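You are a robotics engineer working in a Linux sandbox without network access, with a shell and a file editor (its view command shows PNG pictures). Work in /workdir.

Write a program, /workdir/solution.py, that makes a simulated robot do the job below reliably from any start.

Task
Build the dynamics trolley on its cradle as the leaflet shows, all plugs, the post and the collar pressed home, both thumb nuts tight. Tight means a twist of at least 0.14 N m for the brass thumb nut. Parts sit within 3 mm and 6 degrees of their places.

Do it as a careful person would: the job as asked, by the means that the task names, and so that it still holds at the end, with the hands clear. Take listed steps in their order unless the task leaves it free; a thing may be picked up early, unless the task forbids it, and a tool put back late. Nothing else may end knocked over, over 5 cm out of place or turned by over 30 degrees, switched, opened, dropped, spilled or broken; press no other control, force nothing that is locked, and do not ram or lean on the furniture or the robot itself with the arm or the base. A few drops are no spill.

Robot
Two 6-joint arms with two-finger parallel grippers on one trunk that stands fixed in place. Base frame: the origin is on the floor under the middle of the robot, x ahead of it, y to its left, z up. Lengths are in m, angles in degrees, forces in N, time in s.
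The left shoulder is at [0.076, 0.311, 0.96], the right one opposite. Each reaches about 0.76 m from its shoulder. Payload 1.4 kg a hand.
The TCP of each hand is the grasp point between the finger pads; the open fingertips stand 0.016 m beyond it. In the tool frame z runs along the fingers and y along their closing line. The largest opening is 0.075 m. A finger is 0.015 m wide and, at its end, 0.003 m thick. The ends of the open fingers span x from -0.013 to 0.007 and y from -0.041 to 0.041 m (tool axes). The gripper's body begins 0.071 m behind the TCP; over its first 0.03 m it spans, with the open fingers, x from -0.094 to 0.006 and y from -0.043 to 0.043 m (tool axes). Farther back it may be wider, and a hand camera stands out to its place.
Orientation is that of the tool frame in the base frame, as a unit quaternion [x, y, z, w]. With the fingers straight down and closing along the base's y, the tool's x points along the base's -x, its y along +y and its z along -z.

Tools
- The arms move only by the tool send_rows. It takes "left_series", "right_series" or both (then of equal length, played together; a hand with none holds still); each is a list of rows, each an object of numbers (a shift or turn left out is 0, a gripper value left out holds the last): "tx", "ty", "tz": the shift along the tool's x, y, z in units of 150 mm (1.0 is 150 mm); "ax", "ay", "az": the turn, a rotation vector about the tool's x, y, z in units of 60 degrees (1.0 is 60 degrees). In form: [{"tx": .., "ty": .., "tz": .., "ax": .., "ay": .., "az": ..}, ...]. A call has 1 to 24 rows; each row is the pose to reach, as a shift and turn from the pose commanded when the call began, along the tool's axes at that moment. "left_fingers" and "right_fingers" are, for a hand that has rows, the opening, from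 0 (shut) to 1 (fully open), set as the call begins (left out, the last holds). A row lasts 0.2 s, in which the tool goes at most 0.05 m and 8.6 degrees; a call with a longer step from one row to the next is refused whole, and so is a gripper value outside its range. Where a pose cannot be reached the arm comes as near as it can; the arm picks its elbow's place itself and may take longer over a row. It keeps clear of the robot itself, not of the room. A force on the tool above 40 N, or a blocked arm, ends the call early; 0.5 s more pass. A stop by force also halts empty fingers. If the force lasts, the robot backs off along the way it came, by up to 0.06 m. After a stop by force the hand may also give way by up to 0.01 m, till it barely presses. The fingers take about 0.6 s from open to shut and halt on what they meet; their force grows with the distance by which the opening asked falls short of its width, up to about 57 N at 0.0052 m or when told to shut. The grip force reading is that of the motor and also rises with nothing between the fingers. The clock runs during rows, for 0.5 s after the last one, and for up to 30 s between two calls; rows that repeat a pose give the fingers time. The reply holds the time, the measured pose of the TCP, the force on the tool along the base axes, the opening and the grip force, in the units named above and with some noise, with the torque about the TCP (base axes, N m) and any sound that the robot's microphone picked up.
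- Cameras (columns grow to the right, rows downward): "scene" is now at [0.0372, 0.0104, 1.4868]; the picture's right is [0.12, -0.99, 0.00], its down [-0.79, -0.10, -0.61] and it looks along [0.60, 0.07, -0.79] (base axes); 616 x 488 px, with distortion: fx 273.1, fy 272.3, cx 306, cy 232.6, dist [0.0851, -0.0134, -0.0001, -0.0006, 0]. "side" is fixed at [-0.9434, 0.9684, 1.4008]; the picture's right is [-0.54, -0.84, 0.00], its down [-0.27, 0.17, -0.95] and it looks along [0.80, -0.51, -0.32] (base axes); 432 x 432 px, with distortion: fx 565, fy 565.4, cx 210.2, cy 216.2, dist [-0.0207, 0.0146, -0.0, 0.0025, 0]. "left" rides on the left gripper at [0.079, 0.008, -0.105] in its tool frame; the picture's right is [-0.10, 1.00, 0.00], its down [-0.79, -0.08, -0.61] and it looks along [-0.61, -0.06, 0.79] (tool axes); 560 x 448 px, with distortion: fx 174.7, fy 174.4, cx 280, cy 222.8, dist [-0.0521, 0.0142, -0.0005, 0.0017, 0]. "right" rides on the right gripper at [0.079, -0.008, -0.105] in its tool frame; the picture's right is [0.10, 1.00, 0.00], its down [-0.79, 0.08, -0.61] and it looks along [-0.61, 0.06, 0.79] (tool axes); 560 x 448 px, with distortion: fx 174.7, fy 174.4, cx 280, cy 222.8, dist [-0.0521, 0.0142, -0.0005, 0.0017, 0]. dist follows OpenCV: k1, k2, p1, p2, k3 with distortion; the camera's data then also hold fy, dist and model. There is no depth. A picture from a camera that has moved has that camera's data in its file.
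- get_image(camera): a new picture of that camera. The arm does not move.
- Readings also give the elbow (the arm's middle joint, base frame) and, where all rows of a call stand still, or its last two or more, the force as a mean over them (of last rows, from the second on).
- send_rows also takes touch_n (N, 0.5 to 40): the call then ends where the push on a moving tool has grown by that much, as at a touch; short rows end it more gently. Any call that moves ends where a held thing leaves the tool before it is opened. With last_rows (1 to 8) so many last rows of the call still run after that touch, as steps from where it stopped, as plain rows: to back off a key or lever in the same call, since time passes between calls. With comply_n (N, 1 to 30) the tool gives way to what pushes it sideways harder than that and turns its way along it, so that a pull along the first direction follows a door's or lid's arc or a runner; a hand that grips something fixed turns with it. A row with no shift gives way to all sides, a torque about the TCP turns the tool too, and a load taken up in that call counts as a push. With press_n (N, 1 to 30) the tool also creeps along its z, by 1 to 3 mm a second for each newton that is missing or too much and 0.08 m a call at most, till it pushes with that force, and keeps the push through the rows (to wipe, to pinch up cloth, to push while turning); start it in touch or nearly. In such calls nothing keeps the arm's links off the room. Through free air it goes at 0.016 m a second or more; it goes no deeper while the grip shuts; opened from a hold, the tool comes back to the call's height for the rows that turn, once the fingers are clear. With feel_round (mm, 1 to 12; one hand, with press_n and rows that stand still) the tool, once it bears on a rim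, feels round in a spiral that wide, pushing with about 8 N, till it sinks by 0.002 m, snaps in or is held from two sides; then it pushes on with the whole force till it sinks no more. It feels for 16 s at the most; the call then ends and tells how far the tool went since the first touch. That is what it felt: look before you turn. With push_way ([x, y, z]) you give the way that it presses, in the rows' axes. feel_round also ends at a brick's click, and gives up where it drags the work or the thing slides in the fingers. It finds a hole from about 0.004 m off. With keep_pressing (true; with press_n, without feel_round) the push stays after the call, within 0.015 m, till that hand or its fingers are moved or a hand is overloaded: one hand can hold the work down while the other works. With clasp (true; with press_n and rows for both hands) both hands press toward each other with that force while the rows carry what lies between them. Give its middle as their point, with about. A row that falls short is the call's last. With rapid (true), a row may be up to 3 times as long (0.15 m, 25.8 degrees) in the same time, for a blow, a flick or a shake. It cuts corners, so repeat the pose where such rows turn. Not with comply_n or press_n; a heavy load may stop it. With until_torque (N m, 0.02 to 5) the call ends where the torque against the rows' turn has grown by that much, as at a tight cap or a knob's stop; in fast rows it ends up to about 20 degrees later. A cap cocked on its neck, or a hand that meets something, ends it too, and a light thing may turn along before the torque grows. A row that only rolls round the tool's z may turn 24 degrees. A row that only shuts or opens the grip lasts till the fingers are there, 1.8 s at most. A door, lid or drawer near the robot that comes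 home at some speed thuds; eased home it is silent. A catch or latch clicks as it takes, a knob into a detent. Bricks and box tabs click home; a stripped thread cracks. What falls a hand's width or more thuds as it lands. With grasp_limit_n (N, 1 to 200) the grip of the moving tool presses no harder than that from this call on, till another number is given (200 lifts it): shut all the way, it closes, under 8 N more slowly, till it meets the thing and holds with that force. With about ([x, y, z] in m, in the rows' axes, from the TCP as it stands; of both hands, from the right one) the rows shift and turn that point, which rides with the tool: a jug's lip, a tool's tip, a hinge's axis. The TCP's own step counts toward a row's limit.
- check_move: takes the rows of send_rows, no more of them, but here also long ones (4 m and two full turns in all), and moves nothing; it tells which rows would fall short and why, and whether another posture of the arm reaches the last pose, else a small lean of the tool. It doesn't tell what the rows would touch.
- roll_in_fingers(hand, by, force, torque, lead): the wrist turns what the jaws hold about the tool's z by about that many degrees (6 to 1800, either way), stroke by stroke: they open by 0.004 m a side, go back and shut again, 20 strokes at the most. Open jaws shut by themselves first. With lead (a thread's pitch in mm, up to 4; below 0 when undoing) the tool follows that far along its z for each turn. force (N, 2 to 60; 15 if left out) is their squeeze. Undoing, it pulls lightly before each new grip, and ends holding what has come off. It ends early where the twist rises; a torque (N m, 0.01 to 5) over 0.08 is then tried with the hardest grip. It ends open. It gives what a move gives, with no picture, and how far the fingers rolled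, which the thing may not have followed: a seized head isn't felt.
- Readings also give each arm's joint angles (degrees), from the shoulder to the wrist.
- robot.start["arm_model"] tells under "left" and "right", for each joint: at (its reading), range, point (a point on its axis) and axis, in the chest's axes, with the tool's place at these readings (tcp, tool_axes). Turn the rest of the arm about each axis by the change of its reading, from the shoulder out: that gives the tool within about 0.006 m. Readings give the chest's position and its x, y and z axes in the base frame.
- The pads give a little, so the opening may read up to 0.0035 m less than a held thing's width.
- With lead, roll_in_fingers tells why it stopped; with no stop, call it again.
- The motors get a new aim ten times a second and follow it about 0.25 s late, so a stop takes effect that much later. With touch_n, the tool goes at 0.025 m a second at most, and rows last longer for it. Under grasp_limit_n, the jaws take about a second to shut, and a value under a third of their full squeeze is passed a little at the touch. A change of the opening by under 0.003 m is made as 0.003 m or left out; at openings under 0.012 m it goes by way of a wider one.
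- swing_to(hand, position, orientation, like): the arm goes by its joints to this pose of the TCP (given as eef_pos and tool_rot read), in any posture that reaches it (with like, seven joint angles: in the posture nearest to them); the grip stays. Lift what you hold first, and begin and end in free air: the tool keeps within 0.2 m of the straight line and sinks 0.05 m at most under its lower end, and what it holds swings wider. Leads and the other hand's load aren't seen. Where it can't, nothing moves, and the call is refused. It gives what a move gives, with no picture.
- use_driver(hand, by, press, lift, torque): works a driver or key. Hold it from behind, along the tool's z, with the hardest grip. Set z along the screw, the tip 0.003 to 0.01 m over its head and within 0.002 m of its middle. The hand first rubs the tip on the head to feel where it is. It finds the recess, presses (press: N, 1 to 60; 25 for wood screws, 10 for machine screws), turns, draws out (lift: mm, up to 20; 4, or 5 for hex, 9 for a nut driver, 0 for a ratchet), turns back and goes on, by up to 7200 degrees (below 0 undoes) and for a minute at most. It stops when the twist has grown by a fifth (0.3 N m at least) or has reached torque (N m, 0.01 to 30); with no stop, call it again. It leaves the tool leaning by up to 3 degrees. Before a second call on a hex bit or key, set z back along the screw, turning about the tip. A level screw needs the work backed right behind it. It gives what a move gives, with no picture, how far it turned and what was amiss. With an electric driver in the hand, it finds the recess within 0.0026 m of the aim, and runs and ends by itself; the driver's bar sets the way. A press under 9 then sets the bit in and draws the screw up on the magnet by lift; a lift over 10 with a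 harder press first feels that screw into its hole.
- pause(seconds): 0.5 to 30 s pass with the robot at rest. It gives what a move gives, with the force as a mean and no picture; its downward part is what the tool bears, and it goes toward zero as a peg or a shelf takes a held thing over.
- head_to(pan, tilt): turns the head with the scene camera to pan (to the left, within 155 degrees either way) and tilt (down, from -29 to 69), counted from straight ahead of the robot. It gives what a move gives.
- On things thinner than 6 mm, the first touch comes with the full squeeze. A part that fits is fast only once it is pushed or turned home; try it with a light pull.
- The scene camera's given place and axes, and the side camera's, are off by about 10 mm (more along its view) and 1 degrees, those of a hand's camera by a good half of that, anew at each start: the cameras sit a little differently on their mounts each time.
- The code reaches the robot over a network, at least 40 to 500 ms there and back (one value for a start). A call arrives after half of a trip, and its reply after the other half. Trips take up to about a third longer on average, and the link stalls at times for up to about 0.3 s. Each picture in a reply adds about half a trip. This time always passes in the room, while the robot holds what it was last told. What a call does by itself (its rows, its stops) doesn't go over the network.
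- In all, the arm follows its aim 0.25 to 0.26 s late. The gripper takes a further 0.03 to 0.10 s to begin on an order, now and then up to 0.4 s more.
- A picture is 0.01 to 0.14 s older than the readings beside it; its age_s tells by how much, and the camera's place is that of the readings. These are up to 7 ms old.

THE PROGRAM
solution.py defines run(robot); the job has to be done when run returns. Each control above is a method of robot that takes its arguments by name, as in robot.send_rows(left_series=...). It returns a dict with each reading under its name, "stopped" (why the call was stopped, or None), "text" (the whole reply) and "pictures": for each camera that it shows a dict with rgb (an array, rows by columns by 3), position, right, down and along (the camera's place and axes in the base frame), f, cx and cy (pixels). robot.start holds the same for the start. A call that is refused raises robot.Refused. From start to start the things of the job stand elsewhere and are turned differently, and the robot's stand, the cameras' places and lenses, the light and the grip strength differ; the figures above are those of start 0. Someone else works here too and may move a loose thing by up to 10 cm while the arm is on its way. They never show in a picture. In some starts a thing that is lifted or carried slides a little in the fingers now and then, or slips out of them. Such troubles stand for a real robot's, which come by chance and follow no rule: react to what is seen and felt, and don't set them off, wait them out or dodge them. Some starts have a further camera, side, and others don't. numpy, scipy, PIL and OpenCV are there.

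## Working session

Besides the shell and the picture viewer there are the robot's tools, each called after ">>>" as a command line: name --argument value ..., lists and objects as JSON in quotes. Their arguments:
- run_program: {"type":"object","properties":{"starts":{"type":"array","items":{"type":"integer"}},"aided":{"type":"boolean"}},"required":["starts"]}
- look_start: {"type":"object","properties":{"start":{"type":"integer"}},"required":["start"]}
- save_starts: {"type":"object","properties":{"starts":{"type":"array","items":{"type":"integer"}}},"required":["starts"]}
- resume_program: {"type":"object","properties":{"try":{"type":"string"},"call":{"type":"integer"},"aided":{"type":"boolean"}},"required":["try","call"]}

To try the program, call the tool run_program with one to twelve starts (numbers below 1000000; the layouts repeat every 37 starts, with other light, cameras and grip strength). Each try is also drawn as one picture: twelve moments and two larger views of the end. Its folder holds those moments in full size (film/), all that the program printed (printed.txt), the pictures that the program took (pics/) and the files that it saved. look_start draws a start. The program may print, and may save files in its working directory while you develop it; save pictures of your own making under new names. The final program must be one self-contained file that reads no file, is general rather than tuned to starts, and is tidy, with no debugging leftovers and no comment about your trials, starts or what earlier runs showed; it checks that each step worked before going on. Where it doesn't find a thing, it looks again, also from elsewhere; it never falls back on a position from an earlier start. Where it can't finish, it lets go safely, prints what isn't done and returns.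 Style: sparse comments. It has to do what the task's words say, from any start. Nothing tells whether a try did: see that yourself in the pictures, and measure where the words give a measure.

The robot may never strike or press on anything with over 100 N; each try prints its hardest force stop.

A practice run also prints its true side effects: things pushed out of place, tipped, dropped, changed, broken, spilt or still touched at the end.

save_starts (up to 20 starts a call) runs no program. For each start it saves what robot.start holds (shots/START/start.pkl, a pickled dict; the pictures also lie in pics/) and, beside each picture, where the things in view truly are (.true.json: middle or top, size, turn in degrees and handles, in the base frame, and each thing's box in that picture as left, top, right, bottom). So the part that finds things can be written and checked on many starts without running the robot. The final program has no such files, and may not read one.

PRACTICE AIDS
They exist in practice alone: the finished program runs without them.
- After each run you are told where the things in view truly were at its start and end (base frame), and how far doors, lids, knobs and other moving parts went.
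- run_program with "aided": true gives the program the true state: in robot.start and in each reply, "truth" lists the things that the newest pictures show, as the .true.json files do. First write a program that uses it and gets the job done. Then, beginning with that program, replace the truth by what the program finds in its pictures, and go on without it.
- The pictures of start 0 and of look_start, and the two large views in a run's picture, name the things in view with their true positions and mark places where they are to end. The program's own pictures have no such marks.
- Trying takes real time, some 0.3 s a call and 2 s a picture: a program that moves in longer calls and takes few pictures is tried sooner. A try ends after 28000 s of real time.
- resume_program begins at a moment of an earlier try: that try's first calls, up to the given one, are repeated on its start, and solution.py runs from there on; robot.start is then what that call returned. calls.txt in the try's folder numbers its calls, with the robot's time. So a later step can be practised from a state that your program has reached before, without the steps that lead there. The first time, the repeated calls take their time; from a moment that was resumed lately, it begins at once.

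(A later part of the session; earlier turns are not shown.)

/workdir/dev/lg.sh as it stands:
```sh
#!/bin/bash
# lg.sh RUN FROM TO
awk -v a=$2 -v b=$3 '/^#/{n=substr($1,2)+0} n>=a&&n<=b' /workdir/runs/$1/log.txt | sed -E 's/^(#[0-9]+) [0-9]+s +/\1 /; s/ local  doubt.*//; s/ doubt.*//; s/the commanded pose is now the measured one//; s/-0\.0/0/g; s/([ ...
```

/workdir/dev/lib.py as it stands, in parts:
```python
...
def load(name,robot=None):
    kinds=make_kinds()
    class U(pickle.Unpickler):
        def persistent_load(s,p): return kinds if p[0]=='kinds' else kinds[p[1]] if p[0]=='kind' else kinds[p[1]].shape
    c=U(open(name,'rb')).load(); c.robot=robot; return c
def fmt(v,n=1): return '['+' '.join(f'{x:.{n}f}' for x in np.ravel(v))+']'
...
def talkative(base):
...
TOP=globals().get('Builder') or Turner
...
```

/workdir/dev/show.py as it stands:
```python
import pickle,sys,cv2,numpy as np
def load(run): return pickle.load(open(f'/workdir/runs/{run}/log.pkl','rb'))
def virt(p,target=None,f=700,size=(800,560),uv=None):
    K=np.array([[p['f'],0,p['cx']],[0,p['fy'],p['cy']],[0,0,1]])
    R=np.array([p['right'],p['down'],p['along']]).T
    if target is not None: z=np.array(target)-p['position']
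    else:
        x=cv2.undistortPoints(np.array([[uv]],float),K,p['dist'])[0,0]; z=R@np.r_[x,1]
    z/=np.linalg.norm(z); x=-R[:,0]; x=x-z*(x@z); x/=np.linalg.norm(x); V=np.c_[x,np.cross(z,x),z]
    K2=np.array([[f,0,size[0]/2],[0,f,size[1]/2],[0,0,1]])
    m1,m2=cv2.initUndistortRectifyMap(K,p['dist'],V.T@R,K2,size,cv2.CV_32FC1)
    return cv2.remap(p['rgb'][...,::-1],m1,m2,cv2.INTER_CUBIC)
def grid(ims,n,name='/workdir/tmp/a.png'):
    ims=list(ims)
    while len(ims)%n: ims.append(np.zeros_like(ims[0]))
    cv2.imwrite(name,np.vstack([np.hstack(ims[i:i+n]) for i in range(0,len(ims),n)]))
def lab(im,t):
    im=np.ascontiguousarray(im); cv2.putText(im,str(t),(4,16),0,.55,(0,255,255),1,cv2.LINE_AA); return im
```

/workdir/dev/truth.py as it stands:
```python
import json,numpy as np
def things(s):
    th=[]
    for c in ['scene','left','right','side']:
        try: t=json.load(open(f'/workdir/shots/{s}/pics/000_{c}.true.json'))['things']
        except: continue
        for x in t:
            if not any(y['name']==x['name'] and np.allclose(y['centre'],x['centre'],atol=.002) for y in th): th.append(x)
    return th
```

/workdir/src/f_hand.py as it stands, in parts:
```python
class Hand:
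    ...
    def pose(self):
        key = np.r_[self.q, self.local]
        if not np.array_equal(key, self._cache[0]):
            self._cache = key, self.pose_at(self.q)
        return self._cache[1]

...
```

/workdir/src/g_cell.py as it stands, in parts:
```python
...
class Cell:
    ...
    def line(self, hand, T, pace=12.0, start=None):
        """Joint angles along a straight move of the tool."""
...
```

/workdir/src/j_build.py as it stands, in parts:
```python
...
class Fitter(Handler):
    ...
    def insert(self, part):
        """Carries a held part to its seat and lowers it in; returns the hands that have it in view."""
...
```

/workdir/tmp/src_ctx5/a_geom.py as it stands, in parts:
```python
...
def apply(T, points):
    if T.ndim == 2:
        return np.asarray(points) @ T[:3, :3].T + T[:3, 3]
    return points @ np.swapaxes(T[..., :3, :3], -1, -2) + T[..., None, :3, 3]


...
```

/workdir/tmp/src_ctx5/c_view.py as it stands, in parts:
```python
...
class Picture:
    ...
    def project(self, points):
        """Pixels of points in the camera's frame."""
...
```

View /workdir/tmp/a.png

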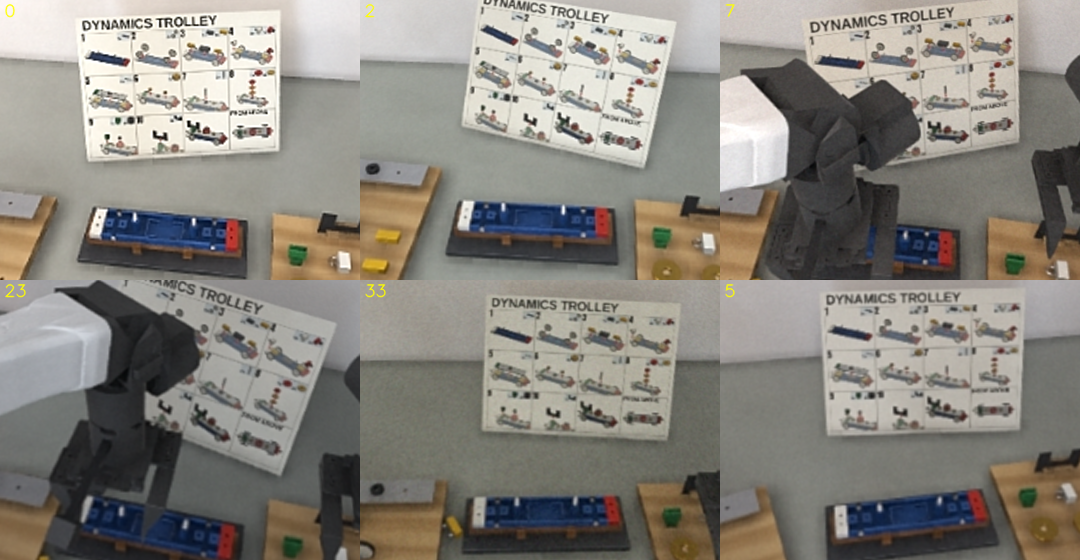

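```bash
cd /workdir && python3 - <<'E'
import sys; sys.path.insert(0,'/workdir/dev')
from lib import *
ims=[]
for s in range(37):
    f=f'/workdir/shots/{s}/pics/000_side.png'
    if os.path.exists(f) and len(ims)<8: ims.append(lab(cv2.resize(cv2.imread(f),(300,300),interpolation=cv2.INTER_AREA),s))
for s in (0,23,7,2): ims.append(lab(cv2.resize(cv2.imread(f'/workdir/shots/{s}/pics/000_scene.png')[:,128:],(300,300),interpolation=cv2.INTER_AREA),s))
grid(ims,4)
E
```

```text
(no output)
```

View /workdir/tmp/a.png

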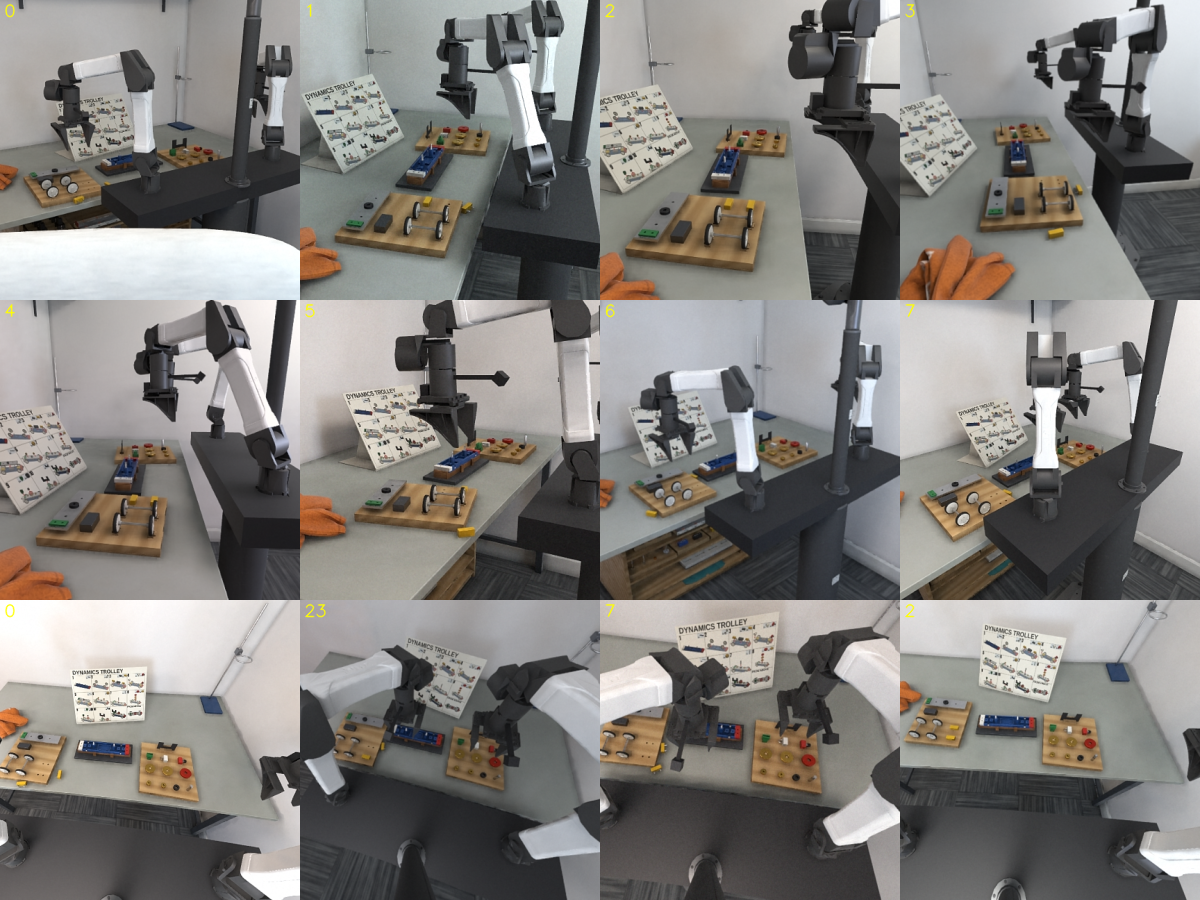

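```bash
cd /workdir && python3 - <<'E'
import sys; sys.path.insert(0,'/workdir/dev')
from lib import *
Dev=talkative(TOP); ims=[]
for run in ('023_start0','023_start23','023_start33','023_start19','023_start2','023_start7'):
    st,log=pickle.load(open(f'runs/{run}/log.pkl','rb'))
    c=load(sorted(glob.glob(f'runs/{run}/s*.pkl'),key=os.path.getmtime)[0])
    p=[Picture(r['pictures']['scene']) for n,name,k,r in log if name=='get_image' and 'scene' in r['pictures']][0]
    C=c.cradle.pose[:3,3]
    X,Y=np.meshgrid(C[0]+np.arange(600,-500,-4.),C[1]+np.arange(1100,-1100,-4.),indexing='ij')
    uv=p.project(apply(inv(c.head.pose),np.stack([X,Y,X*0+TABLE],-1))).astype(np.float32)
    im=cv2.remap(p.rgb[...,::-1].astype(np.uint8),uv[...,0],uv[...,1],cv2.INTER_LINEAR)
    for y in range(-1000,1001,100): cv2.line(im,((1100-y)//4,146),((1100-y)//4,154),(0,0,255) if y%500 else (0,255,255),1)
    for x in range(-400,501,100): cv2.line(im,(271,(600-x)//4),(279,(600-x)//4),(0,0,255),1)
    ims.append(lab(im,run[9:]+fmt(C[:2],0)))
grid(ims,2)
E
```

```text
(no output)
```

View /workdir/tmp/a.png

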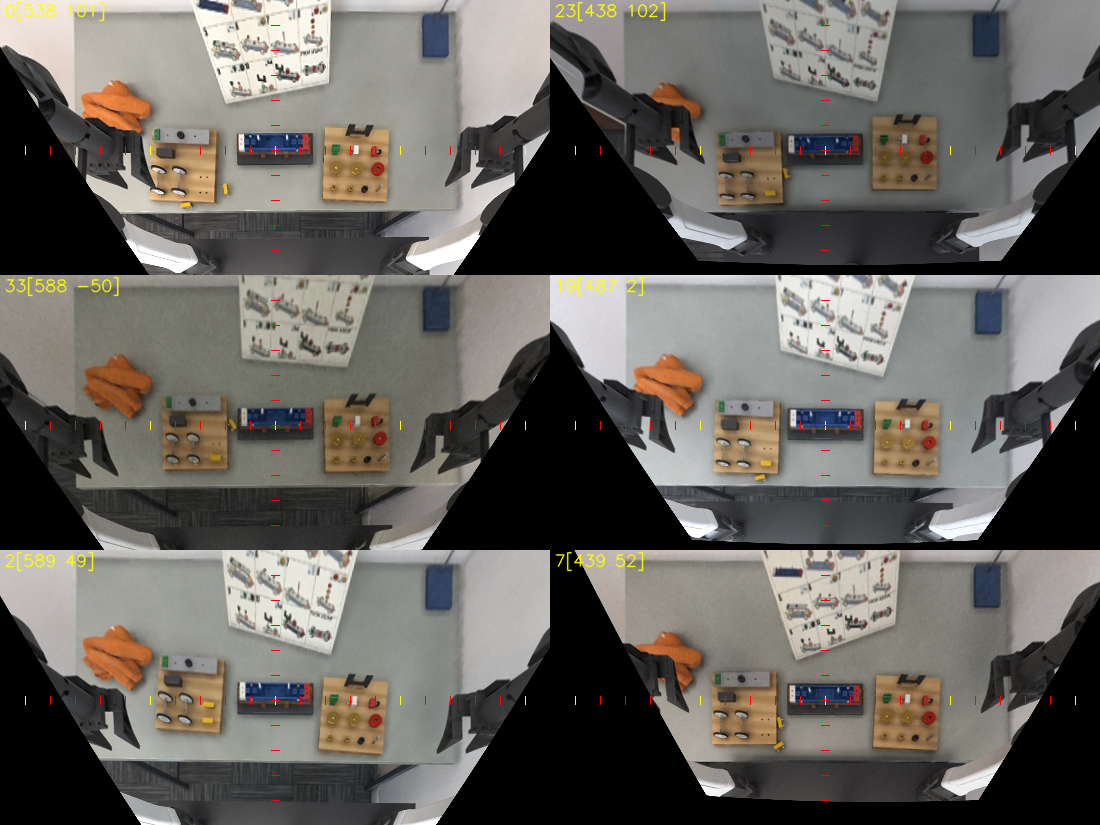

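```bash
cd /workdir; dev/lg.sh 023_start23 55 185 | grep -v "look l cradle.*wheel set\|look l board"
```

```text
#58 settle 0.61 in 0
#59 closed 7.0/7.4 [0.2 -0.8 -0.4][0 0 0]
#62 hold l wheel set 0.72 n220 moved [-0.2 -0.3 -0.2][0.1 0.1 -0.1] 7.0
#68 hold l wheel set 0.52 n221 moved [-0.2 -0.3 -0.1][0.4 -0.2 0] 7.0
#69 look r cradle 0.57 wheel set 0.58 local [-0.3 -0.6 0][-0.1 0 -0.5]
#71 hold l wheel set 0.48 n214 moved [0 0 0][0 0 0] 7.0
#72 look r cradle 0.62 wheel set 0.35 local [-0.2 -0.5 0.1][-0.2 0 -0.7]
#79 settle 1.06 in 7
#79 offset [0.9 -0.5 11.3] 0.8 [2.1 -1.0 -2.0] 7.0
#80 offset [-0.6 0.1 7.5] 0.3 [-1.2 0.3 0.4] 7.0
#81 offset [1.9 -0.7 4.8] 0.7 [-5.4 2.8 2.1] 7.0
#89 look r cradle 0.63 wheel set 0.49
#91 offset [1.8 -0.2 2.7] 6.3  
The wheel set, attempt 1: the wheel set is not home.
#97 PLAN wheel set 1.3 [('l', 7, 10)] 2s
#97 offset [1.9 -0.5 1.7] 6.9  
#103 settle 0.41 in 1
#104 closed 7.2/7.4 [-0.1 -0.2 0.2][-0.3 0.1 0.3]
#107 hold l wheel set 0.70 n227 moved [-0.2 -0.7 0.1][-0.6 0.2 1.6] 7.2
#111 hold l wheel set 0.66 n224 moved [-0.2 -0.4 0.1][-0.3 0.2 0] 7.2
#112 look r cradle 0.52 wheel set 0.64 local [-0.5 0.1 0.2][-0.4 0.6 2.2]
#114 hold l wheel set 0.68 n230 moved [-0.1 -0.1 0][-0.1 0 0.4] 7.2
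#115 look r cradle 0.50 wheel set 0.60 local [-0.5 0.2 0.2][-0.3 0.6 1.8]
#120 settle 0.98 in 5
#120 offset [1.2 -0.9 11.8] 0.8 [0.6 0.3 -0.7] 7.2
#121 offset [-1.1 -0.1 6.2] 0.7 [-1.4 1.4 0.5] 7.2
#122 offset [0.7 -1.2 -0.2] 0.2 [-3.4 0.4 0.2] 7.2
#130 look r cradle 0.50 wheel set 0.62
#131 offset [0.2 -0.1 0.1] 0.4  
#131 DONE 1 wheel set
#131 PLAN ballast 1.3 [('l', 60, 0)] 1s
#136 settle 0.37 in 0
#137 closed 59.5/60.0 [-0.5 0.6 -0.3][0.1 -0.2 -0.2]
#140 hold l ballast 0.67 n88 moved [0 0 0][-0.2 0 0] 59.5
#144 hold l ballast 0.73 n87 moved [0.1 0.6 0.1][0.1 -0.4 0.6] 59.5
#145 look r cradle 0.45 ballast 0.33 local [0.7 1.8 -1.7][1.8 -3.6 -2.5]
#147 hold l ballast 0.64 n87 moved [-0.1 -0.3 -0.2][-1.0 0.2 0] 59.5
#148 look r cradle 0.45 ballast 08 local [0.4 1.2 -1.3][1.8 -2.1 -1.1]
#155 settle 2.25 in 7
#155 offset [-0.1 0.4 8.6] 1.2 [0.4 0.1 -3.9] 59.5
#156 offset [-1.3 0.3 6.3] 1.3 [-5.7 3.7 1.1] 59.5
#157 offset [-0.1 -0.1 4.6] 1.0 [6.3 -1.5 8.8] 59.5
#164 look l cradle 0.51 ballast 0.53
#165 look r cradle 0.47 ballast 0.16
#166 offset [-1.5 0.9 6.7] 2.8  
The ballast, attempt 1: the ballast is not home.
#170 look l cradle 0.71 ballast 0.50
#173 look l cradle 0.45 ballast 00
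#178 look l cradle 0.52 post 9.00
#180 look l cradle 0.66 post 9.00
#180 inspect ballast [464.0 127.0 758.0] True [484.6 132.0 771.0][69.7 -69.0 -69.2]
#180 PLAN ballast inf [] 1s
The ballast, attempt 2: no grip brings the ballast to its place.
#184 TRUTH ballast block [-40 -31 25] [0.435, 0.101, 0.796] -89.0 0
#184 look l cradle 0.38 ballast 9.00
```

```bash
cd /workdir && dev/lg.sh 023_start19 52 110 | grep -v "look l board"; echo ...; dev/lg.sh 023_start19 205 330 | grep -v "look l board"
```

```text
#52 offset [0.4 0.3 0.2] 0.7  
#52 DONE 0 wheel set
#52 PLAN wheel set 1.2 [('l', 7, 0)] 2s
#58 settle 0.88 in 0
#59 closed 6.9/7.4 [0.8 -1.1 -1.2][0.3 0.2 0.3]
#62 hold l wheel set 0.67 n201 moved [-0.1 0 0][-0.3 0 0.1] 6.9
#67 look l cradle 0.57 wheel set 9.00
#67 hold l wheel set 0.60 n208 moved [0 -0.2 0.2][0.1 -0.2 0.2] 6.9
#68 look r cradle 0.69 wheel set 0.61 local [-0.6 -0.4 0.1][0 0.3 -0.4]
#70 look l cradle 0.55 wheel set 9.00
#70 hold l wheel set 0.68 n207 moved [0 -0.1 0.1][0 0 0.2] 6.9
#71 look r cradle 0.75 wheel set 0.28 local [-0.6 -0.4 0.2][0 0.3 -0.6]
#76 settle 0.28 in 5
#76 offset [1.1 -0.9 11.9] 0.6 [1.5 -0.1 -0.9] 6.9
#77 offset [-0.9 0.5 5.4] 0.3 [-1.4 0.9 1.8] 6.9
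#78 offset [-0.6 0.5 4.9] 0.2 [1.0 0.2 4.5] 6.9
#85 look l cradle 0.64 wheel set 0.67
#86 look r cradle 0.75 wheel set 0.54
#87 offset [-0.9 0.1 3.1] 6.2  
The wheel set, attempt 1: the wheel set is not home.
#91 look l cradle 0.68 wheel set 0.54
#93 look l cradle 0.70 wheel set 0.67
#93 PLAN wheel set 1.2 [('l', 7, 7)] 2s
#93 offset [-1.1 -0.3 2.8] 5.6  
#95 look l cradle 0.59 wheel set 0.53
#97 look l cradle 0.56 wheel set 0.60
#101 settle 0.28 in 3
#102 closed 7.2/7.4 [-0.8 -0.1 -0.5][-0.2 0.2 -0.2]
#103 look l cradle 0.55 wheel set 0.60
#105 hold l wheel set 0.63 n208 moved [-0.1 -0.6 0.1][0.1 0 -0.2] 6.9
#109 look l cradle 0.59 wheel set 0.91
#109 hold l wheel set 0.67 n214 moved [-0.1 -0.2 0][-0.2 0.2 0.2] 6.9
#110 look r cradle 0.70 wheel set 0.64 local [0.5 -1.5 0.4][0.1 0.2 -1.3]
...
#207 look r cradle 0.55 keeper 0.57
#208 look l cradle 0.37 keeper 0.51
#210 offset [0.5 -0.6 0.8] 0.9  
#210 DONE 3 keeper
#215 look l cradle 0.84 keeper 9.00
#217 look l cradle 0.61 keeper 9.00
#217 inspect keeper [272.0 256.0 758.0] True [267.4 257.4 748.5][62.8 84.4 76.5]
#217 PLAN keeper 8.2 [('l', 14, 52), ('r', 17, 93)] 1s
#220 look l wheel set 0.59 keeper 0.60
#222 look l wheel set 0.55 keeper 0.59
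#223 settle 0.91 in 0
#224 closed 12.6/14.0 [0.4 0.2 -0.7][-0.1 -0.1 -0.2]
#225 look l wheel set 0.56 keeper 0.41
#227 hold l keeper 0.55 n43 moved [0 0.6 0.2][0.2 0 -1.0] 12.6
#229 hold l keeper 0.45 n42 moved [0 0 0.1][0.5 0.1 0.4] 12.6
#231 look r keeper 0.65 keeper 0.65 local [-0.2 -0.1 0.6][0.8 0.8 0.5]
#233 hold l keeper 0.49 n42 moved [0 -0.1 0.1][0.9 0 0.1] 12.6
#234 look r keeper 0.50 keeper 0.50 local [-0.2 -0.2 0.6][1.6 0.9 1.0]
#236 settle 0.93 in 1
#237 closed 17.4/17.2 [0.9 -0.4 -2.6][0.2 0.3 0]
#238 look l keeper 0.55 keeper 0.55
#239 look r keeper 0.37 keeper 0.37
#242 hold r keeper 0.38 n55 moved [-0.5 0.1 0.2][0.2 -0.4 0.8] 17.1
#243 look l keeper 0.68 keeper 0.68 local [1.4 0.9 -0.1][1.7 -0.4 1.6]
#249 look r cradle 0.73 keeper 9.00
#249 hold r keeper 0.43 n45 moved [0.3 -0.1 -0.1][-0.3 -0.3 0.1] 17.1
#250 look l cradle 0.47 keeper 0.50 local [1.6 0.7 0][1.9 -1.7 1.2]
#252 look r cradle 0.74 keeper 9.00
#252 hold r keeper 0.45 n44 moved [-0.1 0 0][0 0.2 0.1] 17.1
#253 look l cradle 0.48 keeper 0.54 local [1.4 0.6 0.1][2.0 -1.6 1.0]
#260 settle 1.17 in 7
#260 offset [1.1 0.6 12.7] 0.6 [1.0 1.4 -0.6] 17.1
#261 offset [0.3 0.1 9.3] 0.3 [-5.7 -3.3 1.6] 17.1
#262 offset [0.3 0.2 8.8] 0.3 [-0.1 0.3 4.6] 17.1
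#263 offset [0 -0.2 5.5] 0.4 [2.7 2.3 11.3] 17.1
#274 look r cradle 0.68 keeper 0.58
#275 look l cradle 0.52 keeper 0.65
#277 offset [-0.8 0.2 6.3] 2.8  
The keeper, attempt 1: the keeper is not home.
#284 look l cradle 0.60 keeper 0.66
#286 look l cradle 0.62 keeper 0.62
#286 PLAN keeper 1.5 [('l', 17, 10)] 0s
#286 offset [-0.7 -0.1 6.2] 0.8  
#289 look l cradle 0.53 keeper 0.62
#291 look l cradle 0.53 keeper 0.64
#295 settle 0.49 in 3
#296 closed 17.1/17.2 [0.5 -0.1 -0.1][-0.2 0 0]
#297 look l cradle 0.54 keeper 0.63
#300 TEXT heard: snap [-0.5 0.2 23.7]
#305 look l cradle 0.56 keeper 0.61
#305 offset [-0.4 0.4 -0.1] 7.2  
The keeper, attempt 2: the keeper is not home.
#309 look l cradle 0.68 keeper 0.68
#311 look l cradle 0.59 keeper 0.62
#311 PLAN keeper 1.9 [('l', 17, 11)] 0s
#311 offset [-1.1 -0.3 0.7] 3.8  
#314 look l cradle 0.60 keeper 0.60
#316 look l cradle 0.53 keeper 0.62
#317 settle 0.82 in 0
#318 closed 17.1/17.2 [0.9 0.7 1.1][0 -0.1 -0.3]
#319 look l cradle 0.54 keeper 0.59
#329 look l cradle 0.52 keeper 0.60
#329 offset [-0.2 0.4 0] 5.8  
The keeper, attempt 3: the keeper is not home.
```

```bash
cd /workdir && wc -l src/*.py dev/*.py
```

```text
   207 src/a_geom.py
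   156 src/b_models.py
   132 src/c_view.py
    64 src/d_chain.py
   172 src/e_belief.py
   112 src/f_hand.py
   250 src/g_cell.py
   246 src/h_find.py
   182 src/i_plan.py
   268 src/j_build.py
    92 src/k_turn.py
    92 src/l_run.py
    58 dev/ba.py
    53 dev/ba2.py
     7 dev/ed.py
    37 dev/ex.py
    20 dev/go.py
   133 dev/lib.py
    17 dev/mock.py
    49 dev/models.py
     1 dev/models_over.py
    10 dev/plot.py
    18 dev/show.py
     9 dev/truth.py
  2385 total
```

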